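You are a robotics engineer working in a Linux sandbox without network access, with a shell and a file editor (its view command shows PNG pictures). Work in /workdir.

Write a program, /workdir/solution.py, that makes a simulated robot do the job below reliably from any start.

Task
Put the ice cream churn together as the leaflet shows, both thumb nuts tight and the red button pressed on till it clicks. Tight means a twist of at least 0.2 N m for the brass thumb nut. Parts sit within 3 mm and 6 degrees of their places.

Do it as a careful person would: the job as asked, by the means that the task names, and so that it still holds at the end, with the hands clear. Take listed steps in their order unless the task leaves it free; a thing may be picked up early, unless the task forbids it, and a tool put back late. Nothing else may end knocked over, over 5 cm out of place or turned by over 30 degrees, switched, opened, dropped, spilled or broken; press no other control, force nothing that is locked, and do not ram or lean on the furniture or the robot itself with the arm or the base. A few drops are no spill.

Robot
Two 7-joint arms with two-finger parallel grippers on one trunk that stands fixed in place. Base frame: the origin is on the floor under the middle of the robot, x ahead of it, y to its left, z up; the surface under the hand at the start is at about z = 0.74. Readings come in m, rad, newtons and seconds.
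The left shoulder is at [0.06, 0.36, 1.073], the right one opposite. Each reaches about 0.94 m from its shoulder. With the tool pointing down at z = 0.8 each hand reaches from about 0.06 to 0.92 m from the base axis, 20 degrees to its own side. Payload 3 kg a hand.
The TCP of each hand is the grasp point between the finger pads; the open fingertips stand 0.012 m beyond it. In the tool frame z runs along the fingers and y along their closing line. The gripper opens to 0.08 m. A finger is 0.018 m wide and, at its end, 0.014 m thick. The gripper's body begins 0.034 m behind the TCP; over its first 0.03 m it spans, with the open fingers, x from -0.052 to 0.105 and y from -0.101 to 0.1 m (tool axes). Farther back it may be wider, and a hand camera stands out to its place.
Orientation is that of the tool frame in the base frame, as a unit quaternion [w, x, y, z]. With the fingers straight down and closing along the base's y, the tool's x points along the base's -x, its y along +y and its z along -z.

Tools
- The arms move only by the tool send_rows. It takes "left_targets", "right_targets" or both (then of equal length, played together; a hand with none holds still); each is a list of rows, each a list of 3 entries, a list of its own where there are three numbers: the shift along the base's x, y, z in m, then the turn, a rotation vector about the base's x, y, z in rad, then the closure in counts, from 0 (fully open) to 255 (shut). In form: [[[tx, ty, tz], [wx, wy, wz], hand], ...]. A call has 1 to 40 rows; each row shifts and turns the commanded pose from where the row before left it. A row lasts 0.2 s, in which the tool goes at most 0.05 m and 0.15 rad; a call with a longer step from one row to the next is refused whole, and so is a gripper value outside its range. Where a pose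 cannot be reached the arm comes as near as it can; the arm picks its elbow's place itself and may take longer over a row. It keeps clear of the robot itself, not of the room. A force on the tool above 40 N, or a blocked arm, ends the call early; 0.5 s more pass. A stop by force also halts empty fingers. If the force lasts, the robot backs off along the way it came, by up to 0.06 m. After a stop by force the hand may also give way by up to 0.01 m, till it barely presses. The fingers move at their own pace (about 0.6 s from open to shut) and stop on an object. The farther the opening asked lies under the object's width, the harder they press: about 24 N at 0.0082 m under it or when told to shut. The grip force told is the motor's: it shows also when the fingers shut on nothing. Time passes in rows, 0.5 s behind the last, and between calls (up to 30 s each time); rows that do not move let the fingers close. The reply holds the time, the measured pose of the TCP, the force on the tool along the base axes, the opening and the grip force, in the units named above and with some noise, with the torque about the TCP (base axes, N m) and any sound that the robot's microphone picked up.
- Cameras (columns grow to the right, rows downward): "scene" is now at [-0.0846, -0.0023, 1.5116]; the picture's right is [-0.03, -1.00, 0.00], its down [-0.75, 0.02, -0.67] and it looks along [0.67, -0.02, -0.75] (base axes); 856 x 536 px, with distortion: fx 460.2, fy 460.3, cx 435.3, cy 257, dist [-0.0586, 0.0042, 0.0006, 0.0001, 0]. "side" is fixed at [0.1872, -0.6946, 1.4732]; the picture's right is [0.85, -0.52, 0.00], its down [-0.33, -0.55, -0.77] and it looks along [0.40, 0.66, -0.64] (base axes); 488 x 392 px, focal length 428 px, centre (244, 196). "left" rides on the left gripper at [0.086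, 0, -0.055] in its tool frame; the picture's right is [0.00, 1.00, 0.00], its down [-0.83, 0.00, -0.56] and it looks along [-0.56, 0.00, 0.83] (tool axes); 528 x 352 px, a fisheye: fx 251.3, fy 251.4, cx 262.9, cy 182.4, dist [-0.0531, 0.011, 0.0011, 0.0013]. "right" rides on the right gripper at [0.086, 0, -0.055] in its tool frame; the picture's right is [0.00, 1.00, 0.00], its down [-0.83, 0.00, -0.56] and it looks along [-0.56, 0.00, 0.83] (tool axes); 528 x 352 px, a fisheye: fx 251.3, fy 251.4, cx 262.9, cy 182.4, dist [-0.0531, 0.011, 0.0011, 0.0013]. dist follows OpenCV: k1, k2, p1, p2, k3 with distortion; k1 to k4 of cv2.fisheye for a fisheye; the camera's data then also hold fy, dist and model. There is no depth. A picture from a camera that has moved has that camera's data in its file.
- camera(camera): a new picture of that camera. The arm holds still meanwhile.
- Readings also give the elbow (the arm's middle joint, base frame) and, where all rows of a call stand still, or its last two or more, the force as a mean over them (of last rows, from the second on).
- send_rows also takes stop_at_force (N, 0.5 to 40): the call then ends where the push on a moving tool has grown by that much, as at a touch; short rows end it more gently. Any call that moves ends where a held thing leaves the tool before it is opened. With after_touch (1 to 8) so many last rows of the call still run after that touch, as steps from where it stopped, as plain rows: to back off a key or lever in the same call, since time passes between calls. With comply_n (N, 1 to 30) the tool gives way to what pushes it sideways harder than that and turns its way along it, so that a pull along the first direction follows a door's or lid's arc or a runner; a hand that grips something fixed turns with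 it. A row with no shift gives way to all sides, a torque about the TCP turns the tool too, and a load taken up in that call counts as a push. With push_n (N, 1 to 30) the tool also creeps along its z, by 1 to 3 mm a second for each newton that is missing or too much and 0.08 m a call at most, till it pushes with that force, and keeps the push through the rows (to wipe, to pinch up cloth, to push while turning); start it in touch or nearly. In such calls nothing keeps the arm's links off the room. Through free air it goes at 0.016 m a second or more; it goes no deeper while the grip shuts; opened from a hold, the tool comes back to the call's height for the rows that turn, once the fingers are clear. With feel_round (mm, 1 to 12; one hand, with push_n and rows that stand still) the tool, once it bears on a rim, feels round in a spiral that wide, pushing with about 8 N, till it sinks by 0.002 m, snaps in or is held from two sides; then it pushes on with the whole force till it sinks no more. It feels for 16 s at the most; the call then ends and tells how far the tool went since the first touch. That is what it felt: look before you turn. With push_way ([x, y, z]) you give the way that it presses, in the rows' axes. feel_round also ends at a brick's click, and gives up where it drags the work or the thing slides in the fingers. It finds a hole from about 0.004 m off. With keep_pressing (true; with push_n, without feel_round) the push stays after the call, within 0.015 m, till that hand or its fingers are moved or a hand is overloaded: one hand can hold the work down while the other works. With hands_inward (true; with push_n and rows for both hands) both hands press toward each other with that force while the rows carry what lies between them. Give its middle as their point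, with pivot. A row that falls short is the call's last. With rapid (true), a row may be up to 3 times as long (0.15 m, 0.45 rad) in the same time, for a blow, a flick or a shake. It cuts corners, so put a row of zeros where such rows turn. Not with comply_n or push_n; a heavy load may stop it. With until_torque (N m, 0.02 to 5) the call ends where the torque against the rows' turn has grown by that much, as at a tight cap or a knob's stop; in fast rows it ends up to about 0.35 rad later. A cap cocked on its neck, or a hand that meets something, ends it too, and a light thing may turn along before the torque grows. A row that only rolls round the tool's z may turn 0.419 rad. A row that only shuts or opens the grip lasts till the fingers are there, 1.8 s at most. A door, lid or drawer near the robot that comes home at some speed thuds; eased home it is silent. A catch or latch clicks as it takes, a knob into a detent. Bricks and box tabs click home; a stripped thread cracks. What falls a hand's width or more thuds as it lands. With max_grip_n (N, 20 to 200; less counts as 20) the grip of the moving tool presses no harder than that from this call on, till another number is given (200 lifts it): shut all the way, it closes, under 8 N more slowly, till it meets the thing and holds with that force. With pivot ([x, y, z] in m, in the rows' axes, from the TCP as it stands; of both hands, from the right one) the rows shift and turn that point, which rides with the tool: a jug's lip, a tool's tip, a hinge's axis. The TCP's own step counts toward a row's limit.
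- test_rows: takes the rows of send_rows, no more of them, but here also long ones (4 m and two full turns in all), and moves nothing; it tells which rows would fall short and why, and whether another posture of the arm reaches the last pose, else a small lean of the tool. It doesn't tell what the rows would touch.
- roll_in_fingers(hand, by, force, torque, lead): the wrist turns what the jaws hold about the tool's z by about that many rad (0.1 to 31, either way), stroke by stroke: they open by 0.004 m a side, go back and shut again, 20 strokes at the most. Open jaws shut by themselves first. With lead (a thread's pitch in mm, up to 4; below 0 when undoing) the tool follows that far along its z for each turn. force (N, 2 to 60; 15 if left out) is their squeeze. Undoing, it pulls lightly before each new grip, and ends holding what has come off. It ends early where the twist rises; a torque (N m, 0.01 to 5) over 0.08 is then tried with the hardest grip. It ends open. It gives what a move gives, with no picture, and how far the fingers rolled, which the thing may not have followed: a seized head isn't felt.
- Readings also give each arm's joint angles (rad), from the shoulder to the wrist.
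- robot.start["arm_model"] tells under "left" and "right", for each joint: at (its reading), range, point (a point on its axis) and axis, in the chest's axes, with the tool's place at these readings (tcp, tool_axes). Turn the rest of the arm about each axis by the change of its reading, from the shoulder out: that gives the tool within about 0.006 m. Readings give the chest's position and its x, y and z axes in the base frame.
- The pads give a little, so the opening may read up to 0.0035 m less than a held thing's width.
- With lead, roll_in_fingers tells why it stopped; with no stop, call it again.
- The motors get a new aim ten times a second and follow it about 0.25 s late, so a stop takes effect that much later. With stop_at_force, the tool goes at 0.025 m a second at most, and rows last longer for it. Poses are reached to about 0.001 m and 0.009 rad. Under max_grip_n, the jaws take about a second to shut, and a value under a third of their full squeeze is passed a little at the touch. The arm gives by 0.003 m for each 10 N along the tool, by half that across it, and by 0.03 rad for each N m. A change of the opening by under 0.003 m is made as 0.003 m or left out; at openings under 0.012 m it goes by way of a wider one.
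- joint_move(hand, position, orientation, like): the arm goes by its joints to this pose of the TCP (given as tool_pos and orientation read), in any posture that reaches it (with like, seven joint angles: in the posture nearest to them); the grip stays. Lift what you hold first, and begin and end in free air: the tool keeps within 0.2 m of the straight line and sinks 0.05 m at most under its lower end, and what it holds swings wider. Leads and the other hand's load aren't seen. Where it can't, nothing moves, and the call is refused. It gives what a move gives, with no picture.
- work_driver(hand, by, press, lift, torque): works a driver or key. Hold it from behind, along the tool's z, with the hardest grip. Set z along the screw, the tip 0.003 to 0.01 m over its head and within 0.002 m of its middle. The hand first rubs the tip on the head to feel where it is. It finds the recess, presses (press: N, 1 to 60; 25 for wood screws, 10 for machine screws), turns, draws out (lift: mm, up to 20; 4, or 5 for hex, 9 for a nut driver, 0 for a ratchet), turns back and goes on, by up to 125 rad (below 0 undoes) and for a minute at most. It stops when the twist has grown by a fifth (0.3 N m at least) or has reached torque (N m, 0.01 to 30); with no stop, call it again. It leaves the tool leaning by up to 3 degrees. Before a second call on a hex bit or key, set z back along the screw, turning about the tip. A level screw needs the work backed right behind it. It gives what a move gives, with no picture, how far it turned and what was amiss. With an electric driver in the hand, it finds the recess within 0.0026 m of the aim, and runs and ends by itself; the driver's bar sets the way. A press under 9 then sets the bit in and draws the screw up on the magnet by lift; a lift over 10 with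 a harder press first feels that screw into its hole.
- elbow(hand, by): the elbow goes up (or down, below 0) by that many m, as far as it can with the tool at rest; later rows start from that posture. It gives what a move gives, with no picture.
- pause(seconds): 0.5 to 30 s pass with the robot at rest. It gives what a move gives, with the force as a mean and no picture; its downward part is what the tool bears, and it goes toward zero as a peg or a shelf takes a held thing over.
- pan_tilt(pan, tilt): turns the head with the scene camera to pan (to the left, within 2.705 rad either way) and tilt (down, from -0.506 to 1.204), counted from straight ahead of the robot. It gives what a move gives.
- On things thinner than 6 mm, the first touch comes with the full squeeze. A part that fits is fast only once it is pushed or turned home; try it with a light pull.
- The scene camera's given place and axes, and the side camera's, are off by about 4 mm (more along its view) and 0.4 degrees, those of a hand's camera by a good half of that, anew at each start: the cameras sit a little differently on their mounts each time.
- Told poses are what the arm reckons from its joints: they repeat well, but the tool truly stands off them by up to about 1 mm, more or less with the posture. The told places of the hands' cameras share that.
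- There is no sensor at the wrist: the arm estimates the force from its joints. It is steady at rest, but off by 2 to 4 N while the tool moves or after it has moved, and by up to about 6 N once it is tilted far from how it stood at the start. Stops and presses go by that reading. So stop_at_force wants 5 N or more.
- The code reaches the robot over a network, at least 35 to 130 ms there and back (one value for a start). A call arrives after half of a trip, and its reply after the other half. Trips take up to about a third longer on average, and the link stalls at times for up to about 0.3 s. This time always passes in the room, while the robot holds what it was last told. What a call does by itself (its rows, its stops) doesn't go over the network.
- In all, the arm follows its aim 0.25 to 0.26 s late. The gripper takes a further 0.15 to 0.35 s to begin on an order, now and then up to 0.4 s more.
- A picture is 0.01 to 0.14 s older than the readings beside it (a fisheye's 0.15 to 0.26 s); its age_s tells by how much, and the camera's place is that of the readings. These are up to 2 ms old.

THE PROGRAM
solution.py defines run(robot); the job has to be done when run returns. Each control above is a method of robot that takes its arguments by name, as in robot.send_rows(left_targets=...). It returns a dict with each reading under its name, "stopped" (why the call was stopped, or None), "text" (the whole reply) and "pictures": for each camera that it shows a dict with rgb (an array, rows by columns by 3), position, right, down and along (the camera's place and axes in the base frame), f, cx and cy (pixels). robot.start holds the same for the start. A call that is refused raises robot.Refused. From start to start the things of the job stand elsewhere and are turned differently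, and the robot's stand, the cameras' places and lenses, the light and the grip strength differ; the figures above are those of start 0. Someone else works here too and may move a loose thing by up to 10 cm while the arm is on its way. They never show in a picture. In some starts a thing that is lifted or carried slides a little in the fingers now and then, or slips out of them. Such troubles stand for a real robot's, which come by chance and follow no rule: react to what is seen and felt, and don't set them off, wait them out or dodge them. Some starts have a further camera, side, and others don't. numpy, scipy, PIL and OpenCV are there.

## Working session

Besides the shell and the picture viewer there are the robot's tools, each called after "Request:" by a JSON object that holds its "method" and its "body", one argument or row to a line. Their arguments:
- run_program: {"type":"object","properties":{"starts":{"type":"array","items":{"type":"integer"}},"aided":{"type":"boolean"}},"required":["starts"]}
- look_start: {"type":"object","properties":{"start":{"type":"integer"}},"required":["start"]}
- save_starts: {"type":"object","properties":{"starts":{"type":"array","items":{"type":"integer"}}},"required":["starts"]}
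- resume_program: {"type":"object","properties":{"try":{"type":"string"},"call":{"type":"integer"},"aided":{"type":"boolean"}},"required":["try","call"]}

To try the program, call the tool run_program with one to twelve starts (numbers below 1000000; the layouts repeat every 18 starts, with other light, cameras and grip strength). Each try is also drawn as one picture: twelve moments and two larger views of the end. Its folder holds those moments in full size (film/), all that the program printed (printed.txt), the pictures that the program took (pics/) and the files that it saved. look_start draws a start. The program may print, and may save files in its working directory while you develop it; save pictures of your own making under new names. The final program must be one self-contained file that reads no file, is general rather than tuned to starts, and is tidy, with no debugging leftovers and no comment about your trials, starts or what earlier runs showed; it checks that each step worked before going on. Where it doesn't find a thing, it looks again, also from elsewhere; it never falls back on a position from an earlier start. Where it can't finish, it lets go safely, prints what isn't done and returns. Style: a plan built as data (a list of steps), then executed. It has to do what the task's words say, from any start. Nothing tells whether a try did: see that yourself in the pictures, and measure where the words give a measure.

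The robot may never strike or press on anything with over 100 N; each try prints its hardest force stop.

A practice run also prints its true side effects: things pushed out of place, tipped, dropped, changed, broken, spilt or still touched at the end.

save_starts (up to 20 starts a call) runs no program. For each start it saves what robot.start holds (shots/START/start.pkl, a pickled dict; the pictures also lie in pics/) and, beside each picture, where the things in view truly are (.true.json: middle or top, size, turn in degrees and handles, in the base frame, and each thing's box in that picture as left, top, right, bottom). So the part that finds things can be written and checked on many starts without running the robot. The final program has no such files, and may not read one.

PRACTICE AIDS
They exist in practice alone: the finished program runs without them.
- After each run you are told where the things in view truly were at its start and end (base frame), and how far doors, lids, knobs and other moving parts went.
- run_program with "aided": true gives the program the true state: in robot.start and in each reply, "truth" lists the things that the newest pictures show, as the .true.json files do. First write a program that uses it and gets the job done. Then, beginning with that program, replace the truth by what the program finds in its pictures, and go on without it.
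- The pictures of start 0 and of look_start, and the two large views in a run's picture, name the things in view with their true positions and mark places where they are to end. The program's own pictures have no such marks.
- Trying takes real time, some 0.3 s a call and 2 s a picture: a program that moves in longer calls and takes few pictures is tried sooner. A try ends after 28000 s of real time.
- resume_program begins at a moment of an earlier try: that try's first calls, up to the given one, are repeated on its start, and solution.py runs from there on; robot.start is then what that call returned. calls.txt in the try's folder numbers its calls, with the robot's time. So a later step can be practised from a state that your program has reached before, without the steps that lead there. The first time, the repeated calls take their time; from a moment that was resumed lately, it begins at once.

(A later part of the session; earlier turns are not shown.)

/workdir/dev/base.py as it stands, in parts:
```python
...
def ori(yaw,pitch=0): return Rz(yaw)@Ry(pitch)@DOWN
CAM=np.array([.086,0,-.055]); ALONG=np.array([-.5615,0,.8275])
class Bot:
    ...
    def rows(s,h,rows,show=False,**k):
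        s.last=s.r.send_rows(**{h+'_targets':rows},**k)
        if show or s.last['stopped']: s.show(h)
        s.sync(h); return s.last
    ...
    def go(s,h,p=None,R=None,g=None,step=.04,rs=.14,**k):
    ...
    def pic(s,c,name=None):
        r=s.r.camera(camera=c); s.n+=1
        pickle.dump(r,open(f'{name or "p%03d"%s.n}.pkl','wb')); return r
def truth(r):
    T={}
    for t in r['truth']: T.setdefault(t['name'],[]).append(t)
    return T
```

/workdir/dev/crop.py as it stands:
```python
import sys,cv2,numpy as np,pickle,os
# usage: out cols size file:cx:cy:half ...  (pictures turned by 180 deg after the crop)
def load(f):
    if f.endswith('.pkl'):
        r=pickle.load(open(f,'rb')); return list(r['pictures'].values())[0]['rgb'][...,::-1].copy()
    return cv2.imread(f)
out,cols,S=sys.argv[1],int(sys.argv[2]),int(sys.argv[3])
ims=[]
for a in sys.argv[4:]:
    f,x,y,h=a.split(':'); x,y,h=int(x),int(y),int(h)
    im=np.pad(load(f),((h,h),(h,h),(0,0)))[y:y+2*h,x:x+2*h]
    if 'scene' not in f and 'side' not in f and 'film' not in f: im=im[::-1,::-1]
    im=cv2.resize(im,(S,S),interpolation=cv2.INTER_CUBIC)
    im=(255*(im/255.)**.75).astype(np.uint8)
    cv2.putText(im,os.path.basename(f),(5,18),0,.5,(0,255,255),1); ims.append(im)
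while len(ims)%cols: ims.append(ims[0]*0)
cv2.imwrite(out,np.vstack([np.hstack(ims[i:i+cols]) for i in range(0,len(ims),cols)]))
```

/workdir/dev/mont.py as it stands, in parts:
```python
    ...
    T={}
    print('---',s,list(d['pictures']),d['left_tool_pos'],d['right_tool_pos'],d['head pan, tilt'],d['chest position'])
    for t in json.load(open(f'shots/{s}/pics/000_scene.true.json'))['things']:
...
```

View /workdir/view/a.png

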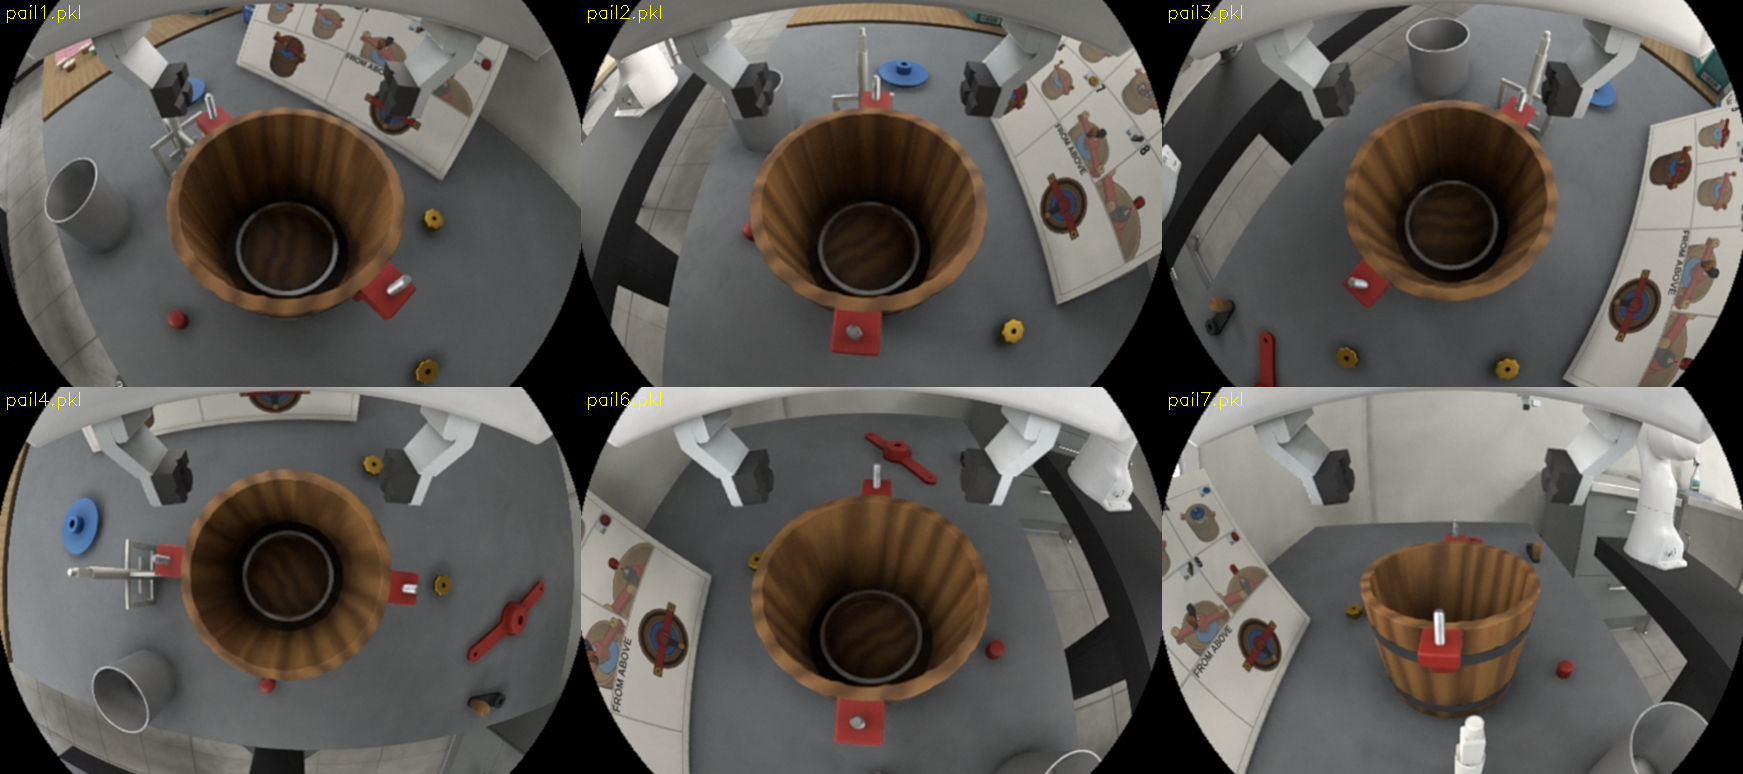

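View /workdir/view/b.png

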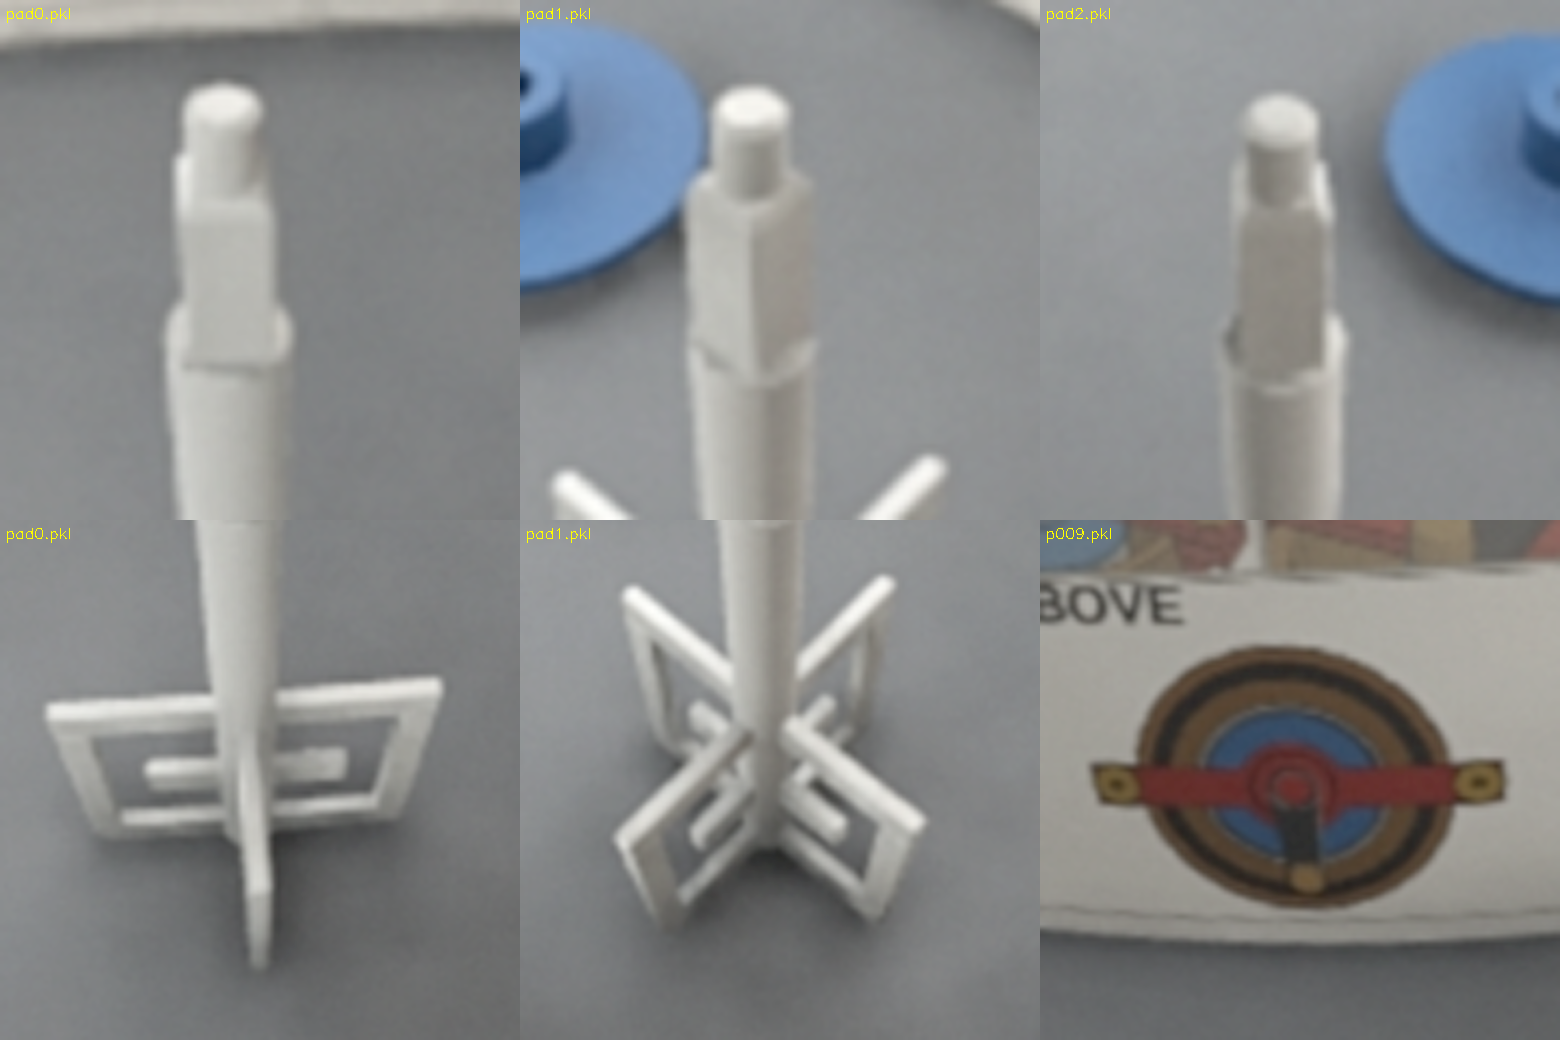

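```bash
cd /workdir; mkdir -p src
cat > src/a_geometry.py <<'E'
"""Assembles the hand-crank ice cream churn in the order that its leaflet shows."""
import itertools
from dataclasses import dataclass, field

import cv2
import numpy as np
from scipy.spatial.transform import Rotation

MM = 0.001
TABLE_Z = 0.74
UP = np.array([0.0, 0.0, 1.0])


# ---------------------------------------------------------------- poses

def pose(position=(0, 0, 0), rotation=np.eye(3)):
    frame = np.eye(4)
    frame[:3, :3], frame[:3, 3] = rotation, position
    return frame


def rot(x=0.0, y=0.0, z=0.0):
    return cv2.Rodrigues(np.array([x, y, z], float))[0]


def rotvec(rotation):
    return Rotation.from_matrix(rotation[:3, :3]).as_rotvec()


def inv(frame):
    return pose(-frame[:3, :3].T @ frame[:3, 3], frame[:3, :3].T)


def apply(frame, points):
    return np.asarray(points) @ frame[:3, :3].T + frame[:3, 3]


def shifted(frame, shift):
    return pose(frame[:3, 3] + shift, frame[:3, :3])


def unit(vectors):
    return vectors / (np.linalg.norm(vectors, axis=-1, keepdims=True) + 1e-12)


def wrap(angle, period=2 * np.pi):
    return (angle + period / 2) % period - period / 2


def yaw_of(frame):
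    return np.arctan2(frame[1, 0], frame[0, 0])


def tilt_of(frame):
    return np.arccos(np.clip(frame[2, 2], -1, 1))


# ---------------------------------------------------------------- solid models

NOTHING, RED, BLUE, BRASS, WOOD, BLACK, WHITE, STEEL, SHINY, HOLE = range(10)


def ring(radius, x=0.0, sides=24):
    """A polygon that follows a circle as closely as it can."""
    angles = (np.arange(sides) + 0.5) * 2 * np.pi / sides
    radius = radius * (1 + (np.pi / sides) ** 2 / 3)
    return np.column_stack([x + radius * np.cos(angles), radius * np.sin(angles)])


def rect(x0, x1, y0, y1):
    return np.array([[x1, y0], [x1, y1], [x0, y1], [x0, y0]], float)


def oblong(x0, radius0, x1, radius1):
    near, far = ring(radius0, x0, 16), ring(radius1, x1, 16)
    return np.vstack([far[:4], near[4:12], far[12:]])


class Loft:
    """A convex block between two level outlines, given in mm."""

    def __init__(self, colour, z0, z1, low, high=None, top=None):
        n = len(low)
        high = low if high is None else high
        low, high = (np.column_stack([p, np.full(n, z)]) * MM for p, z in ((low, z0), (high, z1)))
        normals = np.vstack([unit(np.cross(np.roll(low, -1, 0) - low, high - low)), -UP, UP])
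        self.planes = np.column_stack([normals, -np.sum(normals * np.vstack([low, low[0], high[0]]), 1)])
        self.colours = np.array([colour] * (n + 1) + [top or colour])
        self.corners = np.vstack([low, high])
        self.starts = np.vstack([low, high, low])
        self.ends = np.vstack([np.roll(low, -1, 0), np.roll(high, -1, 0), high])
        side = np.arange(n)
        self.faces = np.column_stack([np.tile(side, 3), np.r_[[n] * n, [n + 1] * n, np.roll(side, 1)]])

    def span(self, origin, rays):
        """Where rays enter and leave the block, and the colour at each end."""
        slope = rays @ self.planes[:, :3].T.astype(np.float32) + np.float32(1e-12)
        reach = -(self.planes @ np.append(origin, 1)).astype(np.float32) / slope
        entries, exits = np.where(slope < 0, reach, -np.inf), np.where(slope < 0, np.inf, reach)
        first, last, each = entries.argmax(1), exits.argmin(1), np.arange(len(rays))
        return entries[each, first], exits[each, last], self.colours[first], self.colours[last]


class Shape:
    """A rigid thing made of lofts; a pair of lofts is a block and its bore."""

    def __init__(self, *solids, spacing=1.5 * MM):
        self.solids = [s if isinstance(s, tuple) else (s, None) for s in solids]
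        lofts = [(loft, loft is bore) for block, bore in self.solids for loft in (block, bore) if loft]
        self.starts = np.vstack([loft.starts for loft, _ in lofts])
        self.ends = np.vstack([loft.ends for loft, _ in lofts])
        self.sides = np.vstack([loft.planes[loft.faces] for loft, _ in lofts])
        self.hollow = np.concatenate([[is_bore] * len(loft.starts) for loft, is_bore in lofts])
        self.sharp = np.sum(self.sides[:, 0, :3] * self.sides[:, 1, :3], 1) < 0.6
        lengths = np.linalg.norm(self.ends - self.starts, axis=1)
        along = np.arange(spacing / 2, lengths.sum(), spacing)
        self.edge = np.searchsorted(np.cumsum(lengths), along)
        self.share = 1 - ((np.cumsum(lengths)[self.edge] - along) / lengths[self.edge])[:, None]
        self.points = self.starts[self.edge] + self.share * (self.ends - self.starts)[self.edge]
        self.tangents = unit(self.ends - self.starts)[self.edge]
        self.corners = np.vstack([block.corners for block, _ in self.solids])
        self.centre = (self.corners.min(0) + self.corners.max(0)) / 2
        self.radius = np.linalg.norm(self.corners - self.centre, axis=1).max()

    def cast(self, origin, rays):
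        depth, colour = np.full(len(rays), np.inf), np.full(len(rays), NOTHING)
        rays = rays.astype(np.float32)
        for block, bore in self.solids:
            near, far, shade, _ = block.span(origin, rays)
            if bore:
                start, end, _, lining = bore.span(origin, rays)
                inside = (start < near + 1e-5) & (near < end)
                near, shade = np.where(inside, end, near), np.where(inside, lining, shade)
            hit = (near > 0) & (near < far - 1e-5) & (near < depth)
            depth[hit], colour[hit] = near[hit], shade[hit]
        return depth, colour

    def edges_from(self, eye):
        """Indices of the points that lie on an outline or a crease as seen from the eye."""
        facing = self.sides @ np.append(eye, 1) > 0
        outer = (facing[:, 0] != facing[:, 1]) | (self.sharp & facing[:, 0])
        return np.flatnonzero(np.where(self.hollow, self.sharp, outer)[self.edge])


def cast(bodies, origin, rays):
    """Depth and colour of the first of the (shape, pose) bodies that each ray meets."""
    depth, colour = np.full(len(rays), np.inf), np.full(len(rays), NOTHING)
    for shape, frame in bodies:
        towards = apply(frame, shape.centre) - origin
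        near = np.flatnonzero(towards @ towards - (rays @ towards) ** 2 < shape.radius ** 2)
        if len(near):
            found, shade = shape.cast(apply(inv(frame), origin), rays[near] @ frame[:3, :3])
            first = found < depth[near]
            depth[near[first]], colour[near[first]] = found[first], shade[first]
    return depth, colour


E
cat > dev/vis0.py <<'E'
# offline measuring tools
import sys,pickle,json,os
exec(open('/workdir/src/a_geometry.py').read())
class V:
    def __init__(s,f,cam=None):
        if f.endswith('.pkl'):
            r=pickle.load(open(f,'rb')); s.cam=cam or list(r['pictures'])[0]; d=r['pictures'][s.cam]
        else:
            d=json.load(open(f[:-4]+'.json')); d['rgb']=cv2.imread(f)[...,::-1]; s.cam=f[:-4].split('_')[-1]
        s.d=d; s.name=f; s.rgb=d['rgb']; s.img=cv2.GaussianBlur(d['rgb'].astype(np.float32),(0,0),.6)
        R=np.column_stack([d['right'],d['down'],d['along']]); u,_,vt=np.linalg.svd(R)
        s.told=pose(d['position'],u@vt); s.T=s.told.copy()
        s.f=np.array([d['f'],d.get('fy',d['f'])]); s.c=np.array([d['cx'],d['cy']])-.5; s.k=np.array(d.get('dist',[0]*5)); s.fish=d.get('model')=='fisheye'
    def proj(s,P,T=None):
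        q=apply(inv(s.T if T is None else T),P); k=s.k
        if s.fish:
            r=np.hypot(q[...,0],q[...,1])+1e-12; t=np.arctan2(r,q[...,2]); t2=t*t
            xy=q[...,:2]*(t*(1+t2*(k[0]+t2*(k[1]+t2*(k[2]+t2*k[3]))))/r)[...,None]
        else:
            xy=q[...,:2]/q[...,2:]; r2=(xy**2).sum(-1,keepdims=True); xy=xy*(1+r2*(k[0]+r2*k[1]))
        return xy*s.f+s.c
def outline(v,shape,T,others=(),creases=False):
    eye=v.T[:3,3]; i=shape.edges_from(apply(inv(T),eye)); P=apply(T,shape.points[i]); tg=shape.tangents[i]@T[:3,:3].T
    d=np.linalg.norm(P-eye,axis=1); ray=(P-eye)/d[:,None]; m=np.cross(tg,ray); ok=np.linalg.norm(m,axis=1)>.3; m=unit(m)*1.2/v.f[0]
    B=[(shape,T),*others]
    d0,_=cast(B,eye,ray); da,a=cast(B,eye,unit(ray+m)); db,b=cast(B,eye,unit(ray-m))
    uv=v.proj(P); n=unit(v.proj(P+m*d[:,None])-uv); t=unit(v.proj(P+tg*1e-4)-uv); nn=np.column_stack([-t[:,1],t[:,0]]); n=nn*np.sign((nn*n).sum(1))[:,None]
    H,W=v.rgb.shape[:2]
    ok&=(d0>d-.0004)&((a!=b)|creases)&(uv>4).all(1)&(uv<[W-5,H-5]).all(1)
    if v.fish: ok&=np.linalg.norm(uv-[W/2,H/2],axis=1)<W/2-8
    return i[ok],uv[ok],n[ok],a[ok],b[ok]
def find(v,uv,n,L):
    s=np.arange(-L-1,L+1.01,.5); t=np.column_stack([-n[:,1],n[:,0]]); pr=0
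    for o in (-1,0,1):
        g=(uv[:,None]+n[:,None]*s[None,:,None]+o*t[:,None]).astype(np.float32); pr=pr+cv2.remap(v.img,g[...,0],g[...,1],cv2.INTER_CUBIC)/3
    g=np.linalg.norm(pr[:,2:]-pr[:,:-2],axis=2); s=s[1:-1]
    pk=(g[:,1:-1]>=g[:,2:])&(g[:,1:-1]>g[:,:-2]); sc=pk*g[:,1:-1]*np.exp(-(s[1:-1]/L)**2)
    j=sc.argmax(1)+1; k=np.arange(len(uv)); a,b,c=g[k,j-1],g[k,j],g[k,j+1]
    off=s[j]+.25*(a-c)/(a-2*b+c-1e-9); ok=(sc.max(1)>0)&(b>4)
    return np.where(ok,off,0),ok*np.minimum(b/15,1)
def corr(x): return pose(np.array(x[:3])*MM,rot(*np.radians(x[3:])))
def bundle(P,free,build,obs,Ls=(6,4,3,2,2,1.5),prior={},verbose=True):
    """P: dict of params; build(P)->{name:Shape}; obs: list of (view, name, posefn(P), camfn(P), othersfn(P,S))"""
    P=dict(P); P0=dict(P)
    for L in Ls:
        S=build(P); M=[]
        for v,name,pf,cf,of in obs:
            v.T=v.told@cf(P); i,uv,n,a,b=outline(v,S[name],pf(P),of(P,S) if of else ())
            if not len(i): M.append(None); continue
            off,w=find(v,uv,n,L); sh=S[name]; M.append((sh.edge[i],sh.share[i],uv+n*off[:,None],n,w))
        def res(Q,S=None):
            S=S or build(Q); out=[]
            for (v,name,pf,cf,of),m in zip(obs,M):
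                if m is None: continue
                e,sr,tgt,n,w=m; sh=S[name]; X=sh.starts[e]+sr*(sh.ends-sh.starts)[e]
                uv=v.proj(apply(pf(Q),X),v.told@cf(Q)); uv=(uv-v.c)*(1+Q.get('fs',0)/100)+v.c
                out.append(((uv-tgt)*n).sum(1))
            return np.concatenate(out)
        r=res(P,S); w0=np.concatenate([m[4] for m in M if m])
        J=np.column_stack([(res({**P,k:P[k]+.01})-r)/.01 for k in free]); x=np.zeros(len(free))
        pw=np.array([1/prior.get(k,5.)**2 for k in free]); x0=np.array([P[k]-P0[k] for k in free])
        for it in range(6):
            w=w0/(1+((r+J@x)/max(L/4,.35))**2); A=J.T@(J*w[:,None])+np.diag(pw); x=-np.linalg.solve(A,J.T@(w*r)+pw*x0)
        for k,d in zip(free,x): P[k]+=d
    e=r+J@x; sd=np.sqrt(np.diag(np.linalg.inv(A)))
    if verbose:
        print('n',len(e),'med',np.median(abs(e[w0>0])).round(3),'inl',((abs(e)<.7)&(w0>0)).mean().round(2))
        print(' '.join(f'{k}={P[k]:.2f}({s:.2f})' for k,s in zip(free,sd) if not k.startswith('_')))
    return P
def draw(P,build,obs,out,cols=3,S=520,creases=False):
    Sh=build(P); ims=[]
    for v,name,pf,cf,of in obs:
        v.T=v.told@cf(P); i,uv,n,a,b=outline(v,Sh[name],pf(P),of(P,Sh) if of else (),creases)
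        c=((uv.min(0)+uv.max(0))/2); h=(uv.max(0)-uv.min(0)).max()/2+8; k=S/2/h
        A=np.array([[k,0,S/2-k*c[0]],[0,k,S/2-k*c[1]]])
        if v.fish: A=np.array([[-k,0,S/2+k*c[0]],[0,-k,S/2+k*c[1]]])
        im=cv2.warpAffine(v.rgb[...,::-1].copy(),A,(S,S),flags=cv2.INTER_CUBIC); im=(255*(im/255.)**.75).astype(np.uint8)
        for p in uv@A[:,:2].T+A[:,2]: cv2.circle(im,tuple(np.round(p*8).astype(int)),6,(0,255,0),-1,cv2.LINE_AA,3)
        ims.append(im)
    while len(ims)%cols: ims.append(ims[0]*0)
    cv2.imwrite(out,np.vstack([np.hstack(ims[i:i+cols]) for i in range(0,len(ims),cols)]))
E
cat > dev/m_pail.py <<'E'
exec(open('/workdir/dev/vis0.py').read())
def build(P):
    g=type('g',(),P)
    ears=[]
    for s in (1,-1):
        x0,x1=sorted((s*79,s*g.ex))
        ears+= [Loft(RED,g.ez0,g.ez,rect(x0,x1,-g.ey,g.ey)),Loft(STEEL,g.ez,g.sz,ring(g.sr,s*g.sx,12))]
    return {'pail':Shape((Loft(WOOD,0,g.h,ring(g.r0,0,48),ring(g.r1,0,48)),Loft(HOLE,g.fl,g.h,ring(g.i0,0,48),ring(g.i1,0,48))),
        (Loft(HOLE,g.fl,g.rz,ring(g.ro,0,48),top=SHINY),Loft(HOLE,g.fl,g.rz,ring(g.ri,0,48))),*ears)}
P=dict(h=126,r0=70,r1=82,i0=61,i1=74,fl=10,rz=16,ro=48,ri=44,ex=106,ey=14,ez=128,ez0=118,sz=150,sr=3,sx=94,x=604,y=-9,z=740,yaw=-93,fs=0,**{f'L{i}':0 for i in range(6)})
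pf=lambda P:pose(np.array([P['x'],P['y'],P['z']])*MM,rot(z=np.radians(P['yaw'])))
cf=lambda P:corr([P[f'L{i}'] for i in range(6)])
obs=[(V(f'runs/003_start0/pail{i}.pkl'),'pail',pf,cf,None) for i in range(8)]
free=[k for k in P if k not in ('fl','i0','z','fs')]
P=bundle(P,free,build,obs,Ls=(8,6,4,3,3,2,2,1.5))
P=bundle(P,free+['z','fs'],build,obs,Ls=(2,1.5))
draw(P,build,[obs[i] for i in (1,7)],'view/a.png',2,850)
E
python3 dev/m_pail.py
```

```text
n 10135 med 0.213 inl 0.86
h=125.60(0.09) r0=66.50(0.25) r1=81.64(0.20) i1=72.89(0.18) rz=23.73(0.30) ro=50.37(0.13) ri=45.82(0.12) ex=105.73(0.27) ey=12.70(0.06) ez=125.11(0.17) ez0=115.20(0.22) sz=147.31(0.27) sr=2.97(0.05) sx=94.05(0.24) x=604.10(0.02) y=-9.19(0.02) yaw=-93.45(0.06) L0=-2.55(0.13) L1=-0.03(0.14) L2=-2.34(0.47) L3=-0.16(0.03) L4=-0.08(0.03) L5=0.04(0.05)
n 10320 med 0.212 inl 0.87
h=118.49(0.78) r0=69.62(0.37) r1=82.82(0.28) i1=73.90(0.25) rz=14.22(0.65) ro=51.42(0.24) ri=46.79(0.21) ex=107.21(0.38) ey=12.89(0.07) ez=118.09(0.79) ez0=107.87(0.79) sz=140.77(0.86) sr=2.99(0.05) sx=95.37(0.34) x=604.08(0.02) y=-9.16(0.02) yaw=-93.40(0.05) L0=-2.58(0.12) L1=-0.02(0.14) L2=-2.56(0.51) L3=-0.16(0.03) L4=-0.08(0.03) L5=0.01(0.05) z=747.37(0.76) fs=-1.29(0.28)
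```

View /workdir/view/a.png

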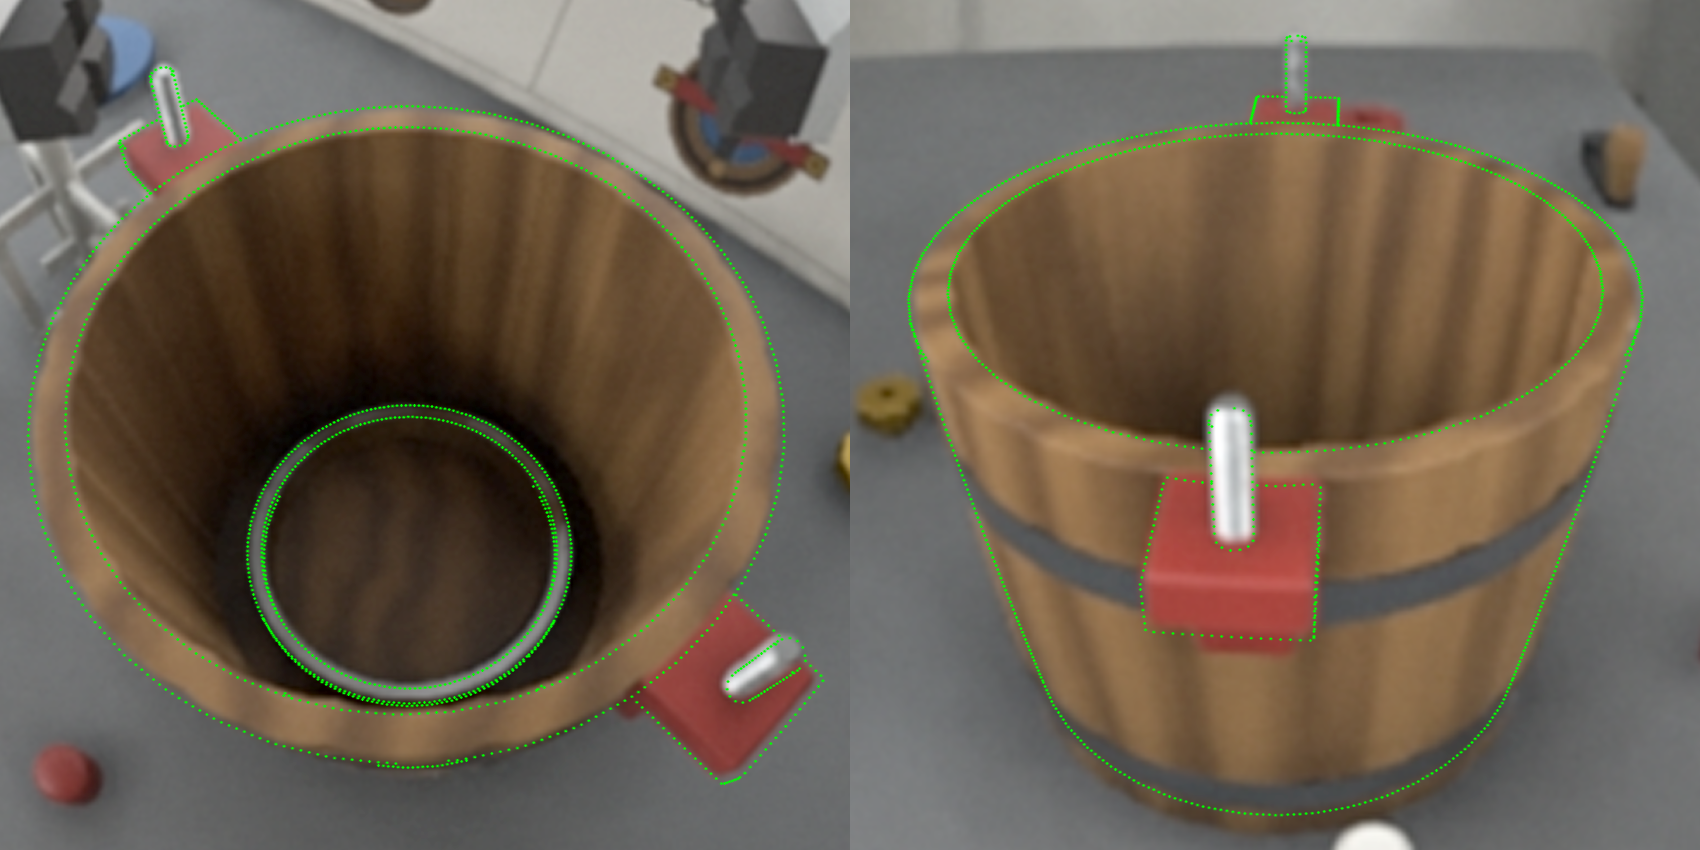

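```bash
cd /workdir; cat dev/base.py - > solution.py <<'E'
def run(robot):
    b=Bot(robot); T=truth(robot.start)
    c=lambda n,i=0:np.array(T[n][i]['centre'])
    Z=[[0,0,0],[0,0,0],0]
    def v(h,name,pt,d,yaw,pitch):
        R=ori(yaw,pitch); p=np.array(pt)-R@(CAM+ALONG*d); b.go(h,p,R); b.pic(h,name)
    if abs(c('wooden churn pail')[0]-.604)<.002:
        S=np.array([.5,-.12,1.05]); b.go('right',S,ori(0))
        R=ori(-1.2,-.97); pt=S+[0,0,.08]; b.go('left',pt-R@(CAM+ALONG*.3),R)
        for i,y in enumerate([-1.2,.37,1.94,3.5]):
            b.go('right',S,ori(y)); r=b.last; print(i,r['right_tool_pos'],r['right_orientation']); b.pic('left',f'hand{i}')
        b.go('right',S,ori(1.94)); pt=S+[0,0,.01]; v('left','hand4',pt,.2,-1.2,-.97); r=b.last; print(4,r['right_tool_pos'],r['right_orientation'])
        b.go('left',[.4,.4,1.1],ori(0)); b.go('right',[.65,-.2,1.0],ori(0)); p0=b.p['right'].copy()
        for d in [[0,0,0]]*3+[[.0003,0,0]]*4+[[-.0003,0,0]]*4+[[0,.0003,0]]*4+[[0,-.0003,0]]*4+[[0,0,-.003]]*4+[[0,0,.003]]*4:
            r=b.rows('right',[[d,[0,0,0],0]]); print(d,((b.p['right']-p0)*1000).round(1),r['right_orientation'],r['right_force'])
        for g in (50,100,150,200,230,0):
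            r=b.rows('right',[[[0,0,0],[0,0,0],g]]); print(g,r['right_opening'],r['clock'])
        print(robot.test_rows(right_targets=[[[.3,0,0],[0,0,0],0]]))
        print(b.last['text'])
        return
    b.go('left',[.4,.45,1.1],ori(0))
    for n,i,tag in (('red churn bridge',0,'bri'),('churn crank',0,'cra'),('brass thumb nut',0,'nut'),('red crank button',0,'but')):
        b.go('right',[*c(n,i)[:2],.98],ori(0))
        for k,(d,y,p) in enumerate([(.2,0,0),(.13,0,0),(.13,1.4,0),(.16,2.8,0),(.17,0,-.45)]): v('right',f'{tag}{k}',c(n,i),d+.03*(tag in('bri','cra')),y,p)
        b.go('right',[*c(n,i)[:2],.98],ori(0))
    P=c('wooden churn pail'); P[2]=.865
    for i,(yaw,pit,d) in enumerate([(0,0,.3),(.8,0,.15),(1.57,0,.24),(2.8,0.,.16)]): v('right',f'pail{i}',P,d,yaw,pit)
    b.go('right',[.4,-.45,1.1],ori(0))
    for n,tag in (('blue can lid','lid'),):
        b.go('left',[*c(n)[:2],.98],ori(0))
        for k,(d,y,p) in enumerate([(.22,0,0),(.14,0,0),(.14,-1.4,0),(.16,-2.8,0),(.19,0,-.6)]): v('left',f'{tag}{k}',c(n),d,y,p)
        b.go('left',[*c(n)[:2],1.0],ori(0))
    for i,(yaw,pit,d) in enumerate([(0,0,.3),(-.8,0,.15),(-1.57,0,.24),(-2.8,0.,.16)]): v('left',f'pailL{i}',P,d,yaw,pit)
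E
```

```text
(no output)
```

Request:
{"method": "run_program", "body": {
  "starts": [0,20],
  "aided": true
}}

```text
start 0: the program ran to its end; ended at 58 s after 49 calls; force stops 0; side effects: none; picture: runs/005_start0/film.png
truly, at the start (base frame, m): wooden churn pail middle [0.604, -0.009, 0.815], turned -93.0 degrees; churn can middle [0.448, 0.176, 0.784], turned -94.0 degrees; churn paddle middle [0.594, 0.167, 0.821], turned 4.0 degrees; blue can lid middle [0.662, 0.321, 0.754], turned 48.0 degrees; red churn bridge middle [0.555, -0.365, 0.753], turned 122.0 degrees; churn crank middle [0.419, -0.337, 0.762], turned 84.0 degrees; brass thumb nut middle [0.749, -0.109, 0.748], turned 43.0 degrees; brass thumb nut middle [0.602, -0.207, 0.748], turned -104.0 degrees; red crank button middle [0.469, 0.01, 0.748], turned -49.0 degrees; churn leaflet middle [0.901, 0.127, 0.873], turned -86.0 degrees
truly, at the end (base frame, m): wooden churn pail middle [0.604, -0.009, 0.815], turned -93.0 degrees; churn can middle [0.448, 0.176, 0.784], turned -94.0 degrees; churn paddle middle [0.594, 0.167, 0.821], turned 4.0 degrees; blue can lid middle [0.662, 0.321, 0.754], turned 48.0 degrees; red churn bridge middle [0.555, -0.365, 0.753], turned 122.0 degrees; churn crank middle [0.419, -0.337, 0.762], turned 84.0 degrees; brass thumb nut middle [0.749, -0.109, 0.748], turned 43.0 degrees; brass thumb nut middle [0.602, -0.207, 0.748], turned -104.0 degrees; red crank button middle [0.469, 0.01, 0.748], turned -49.0 degrees; churn leaflet middle [0.901, 0.127, 0.873], turned -86.0 degrees
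, 'right hand would fall short': 'row 1 (row 1: the arm is stretched; short by 0.111 m and 0.0 rad; no clear posture reaches the last pose from here)', 'truth': [{'name': 'wooden churn pail', 'centre': [0.604, -0.009, 0.815], 'size': [0.212, 0.164, 0.15], 'yaw': -93.0, 'tilt': 0, 'foot_top_z': [0.74, 0.89]}, {'name': 'churn can', 'centre': [0.448, 0.176, 0.784], 'size': [0.086, 0.086, 0.088], 'yaw': -94.0, 'tilt': 0, 'foot_top_z': [0.74, 0.828]}, {'name': 'churn paddle', 'centre': [0.594, 0.167, 0.821], 'size': [0.077, 0.077, 0.163], 'yaw': 4.0, 'tilt': 0, 'foot_top_z': [0.74, 0.903]}, {'name': 'blue can lid', 'centre': [0.662, 0.321, 0.754], 'size': [0.09, 0.09, 0.028], 'yaw': 48.0, 'tilt': 0, 'foot_top_z': [0.74, 0.768]}, {'name': 'red churn bridge', 'centre': [0.555, -0.365, 0.753], 'size': [0.212, 0.054, 0.026], 'yaw': 122.0, 'tilt': 0, 'foot_top_z': [0.74, 0.766]}, {'name': 'churn crank', 'centre': [0.419, -0.337, 0.762], 'size': [0.083, 0.025, 0.044], 'yaw': 84.0, 'tilt': 0, 'foot_top_z': [0.74, 0.784]}, {'name': 'brass thumb nut', 'centre': [0.749, -0.109, 0.748], 'size': [0.027, 0.027, 0.016], 'yaw': 43.0, 'tilt': 0, 'foot_top_z': [0.74, 0.756]}, {'name': 'brass thumb nut', 'centre': [0.602, -0.207, 0.748], 'size': [0.027, 0.027, 0.016], 'yaw': -104.0, 'tilt': 0, 'foot_top_z': [0.74, 0.756]}, {'name': 'red crank button', 'centre': [0.469, 0.01, 0.748], 'size': [0.02, 0.02, 0.016], 'yaw': -49.0, 'tilt': 0, 'foot_top_z': [0.74, 0.756]}, {'name': 'churn leaflet', 'centre': [0.901, 0.127, 0.873], 'size': [0.42, 0.193, 0.265], 'yaw': -86.0, 'tilt': 0, 'foot_top_z': [0.74, 1.005]}], 'pictures': {}}
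clock: 57.7
left_tool_pos: [0.3995, 0.3989, 1.1001]
left_orientation: [0.0, 0.0, 1.0, 0.0]
left_force: [1.6, -0.1, 0.1]
left_mean force: [1.62, -0.04, 0.13]
left_torque: [0.03, 0.03, 0.13]
left_opening: 0.08
left_grip_force: 0.0
left_joint angles: [-0.152, -0.677, 0.031, 2.623, 0.021, 1.197, -0.134]
left_elbow: [-0.0722, 0.3371, 1.371]
right_tool_pos: [0.6498, -0.2, 0.9993]
right_orientation: [-0.001, -0.002, 1.0, -0.001]
right_force: [0.1, 0.0, -2.0]
right_mean force: [0.08, 0.02, -1.95]
right_torque: [-0.06, 0.05, -0.01]
right_opening: 0.08
right_grip_force: 0.1
right_joint angles: [0.234, 0.26, 0.033, 1.916, -0.01, 0.967, 0.269]
right_elbow: [0.2161, -0.32, 1.357]
right joints allow a turn about the tool's z of: [1.92, -4.014]
chest position: [-0.0, -0.0, 1.0729]
chest axes: [[1.0, 0.0, 0.0], [0.0, 1.0, 0.0], [0.0, 0.0, 1.0]]
head pan, tilt: [-0.03, 0.843]

start 20: the program ran to its end; ended at 115 s after 78 calls; force stops 0; side effects: none; picture: runs/005_start20/film.png
truly, at the start (base frame, m): wooden churn pail middle [0.566, 0.086, 0.815], turned -94.0 degrees; churn can middle [0.464, 0.297, 0.784], turned -48.0 degrees; churn paddle middle [0.667, 0.284, 0.821], turned -123.0 degrees; blue can lid middle [0.497, 0.525, 0.754], turned -145.0 degrees; red churn bridge middle [0.653, -0.288, 0.753], turned -18.0 degrees; churn crank middle [0.466, -0.355, 0.762], turned 54.0 degrees; brass thumb nut middle [0.674, -0.132, 0.748], turned -59.0 degrees; brass thumb nut middle [0.39, 0.148, 0.748], turned -142.0 degrees; red crank button middle [0.458, -0.126, 0.748], turned 89.0 degrees
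truly, at the end (base frame, m): wooden churn pail middle [0.566, 0.086, 0.815], turned -94.0 degrees; churn can middle [0.464, 0.297, 0.784], turned -48.0 degrees; churn paddle middle [0.667, 0.284, 0.821], turned -123.0 degrees; blue can lid middle [0.497, 0.525, 0.754], turned -145.0 degrees; red churn bridge middle [0.653, -0.288, 0.753], turned -18.0 degrees; churn crank middle [0.466, -0.355, 0.762], turned 54.0 degrees; brass thumb nut middle [0.674, -0.132, 0.748], turned -59.0 degrees; brass thumb nut middle [0.39, 0.148, 0.748], turned -142.0 degrees; red crank button middle [0.458, -0.126, 0.748], turned 89.0 degrees; churn leaflet middle [0.854, 0.147, 0.873], turned -93.0 degrees
```

```bash
cd /workdir/runs/005_start0; head -36 printed.txt; python3 ../../dev/crop.py ../../view/b.png 3 540 hand0.pkl:263:202:130 hand1.pkl:263:202:130 hand2.pkl:263:202:130 hand3.pkl:263:202:130 hand4.pkl:263:182:90 ../005_start20/nut1.pkl:385:280:62
```

```text
0 [0.5005, -0.1198, 1.0496] [0.002, 0.566, 0.824, 0.003]
1 [0.5009, -0.1198, 1.0498] [0.002, -0.187, 0.982, -0.002]
2 [0.4995, -0.1198, 1.0499] [0.0, 0.825, -0.565, 0.002]
3 [0.4995, -0.1201, 1.0498] [0.0, 0.984, 0.178, -0.002]
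4 [0.4996, -0.1198, 1.0496] [0.001, 0.825, -0.566, 0.001]
[0, 0, 0] [-0.2  0.  -0.1] [-0.001, -0.002, 1.0, -0.001] [-1.4, 0.4, 0.0]
[0, 0, 0] [-0.2  0.  -0.1] [-0.001, -0.002, 1.0, -0.001] [-1.4, 0.4, 0.0]
[0, 0, 0] [-0.3  0.  -0.2] [-0.001, -0.002, 1.0, -0.001] [-1.4, 0.3, 0.0]
[0.0003, 0, 0] [-0.2  0.  -0.1] [-0.001, -0.002, 1.0, -0.001] [-1.3, 0.4, 0.0]
[0.0003, 0, 0] [-0.3  0.  -0.2] [-0.001, -0.002, 1.0, -0.001] [-1.3, 0.4, 0.1]
[0.0003, 0, 0] [ 0.6 -0.1 -0.4] [-0.001, -0.002, 1.0, -0.001] [-1.2, 0.7, 0.3]
[0.0003, 0, 0] [ 0.6 -0.1 -0.3] [-0.001, -0.002, 1.0, -0.001] [-1.3, 0.6, 0.4]
[-0.0003, 0, 0] [ 0.5  0.  -0.3] [-0.001, -0.002, 1.0, -0.001] [-1.2, 0.7, 0.4]
[-0.0003, 0, 0] [ 0.5 -0.1 -0.3] [-0.001, -0.002, 1.0, -0.001] [-1.2, 0.7, 0.4]
[-0.0003, 0, 0] [-0.4  0.3 -0.1] [-0.001, -0.002, 1.0, -0.001] [-0.3, 0.8, 0.3]
[-0.0003, 0, 0] [-0.4  0.3 -0.1] [-0.001, -0.002, 1.0, -0.001] [-0.3, 0.8, 0.3]
[0, 0.0003, 0] [-0.4  0.3 -0.1] [-0.001, -0.002, 1.0, -0.001] [-0.3, 0.8, 0.3]
[0, 0.0003, 0] [-0.3  1.  -0.3] [-0.001, -0.002, 1.0, -0.001] [-0.7, 0.7, -0.2]
[0, 0.0003, 0] [-0.3  1.  -0.3] [-0.001, -0.002, 1.0, -0.001] [-0.7, 0.7, -0.2]
[0, 0.0003, 0] [-0.3  1.  -0.3] [-0.001, -0.002, 1.0, -0.001] [-0.7, 0.7, -0.2]
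[0, -0.0003, 0] [-0.3  1.  -0.3] [-0.001, -0.002, 1.0, -0.001] [-0.7, 0.7, -0.2]
[0, -0.0003, 0] [-0.3  1.  -0.3] [-0.001, -0.002, 1.0, -0.001] [-0.7, 0.7, -0.1]
[0, -0.0003, 0] [-0.3  1.  -0.3] [-0.001, -0.002, 1.0, -0.001] [-0.7, 0.7, -0.2]
[0, -0.0003, 0] [-0.5  0.1 -0.3] [-0.001, -0.002, 1.0, -0.001] [-0.3, 0.3, 0.0]
[0, 0, -0.003] [-0.3  0.  -2.8] [-0.001, -0.002, 1.0, -0.001] [-0.3, 0.5, 0.5]
[0, 0, -0.003] [-0.4  0.1 -6.3] [-0.001, -0.002, 1.0, -0.001] [-0.7, 0.7, 0.6]
[0, 0, -0.003] [-0.5  0.1 -9.3] [-0.001, -0.002, 1.0, -0.001] [-0.3, 0.0, 0.4]
[0, 0, -0.003] [ -0.1   0.  -12.9] [-0.001, -0.002, 1.0, -0.001] [-0.4, -0.3, 0.0]
[0, 0, 0.003] [-0.2 -0.1 -9.6] [-0.001, -0.002, 1.0, -0.001] [0.1, -0.2, -1.1]
[0, 0, 0.003] [-0.4  0.1 -6.5] [-0.001, -0.002, 1.0, -0.001] [-0.4, 0.2, -1.7]
[0, 0, 0.003] [-0.1  0.2 -3.5] [-0.001, -0.002, 1.0, -0.001] [-0.6, -0.2, -1.4]
[0, 0, 0.003] [-0.1  0.  -0.4] [-0.001, -0.002, 1.0, -0.001] [0.1, 0.0, -2.0]
50 0.064 51.6
100 0.0489 52.8
150 0.033 53.9
200 0.017 55.1
```

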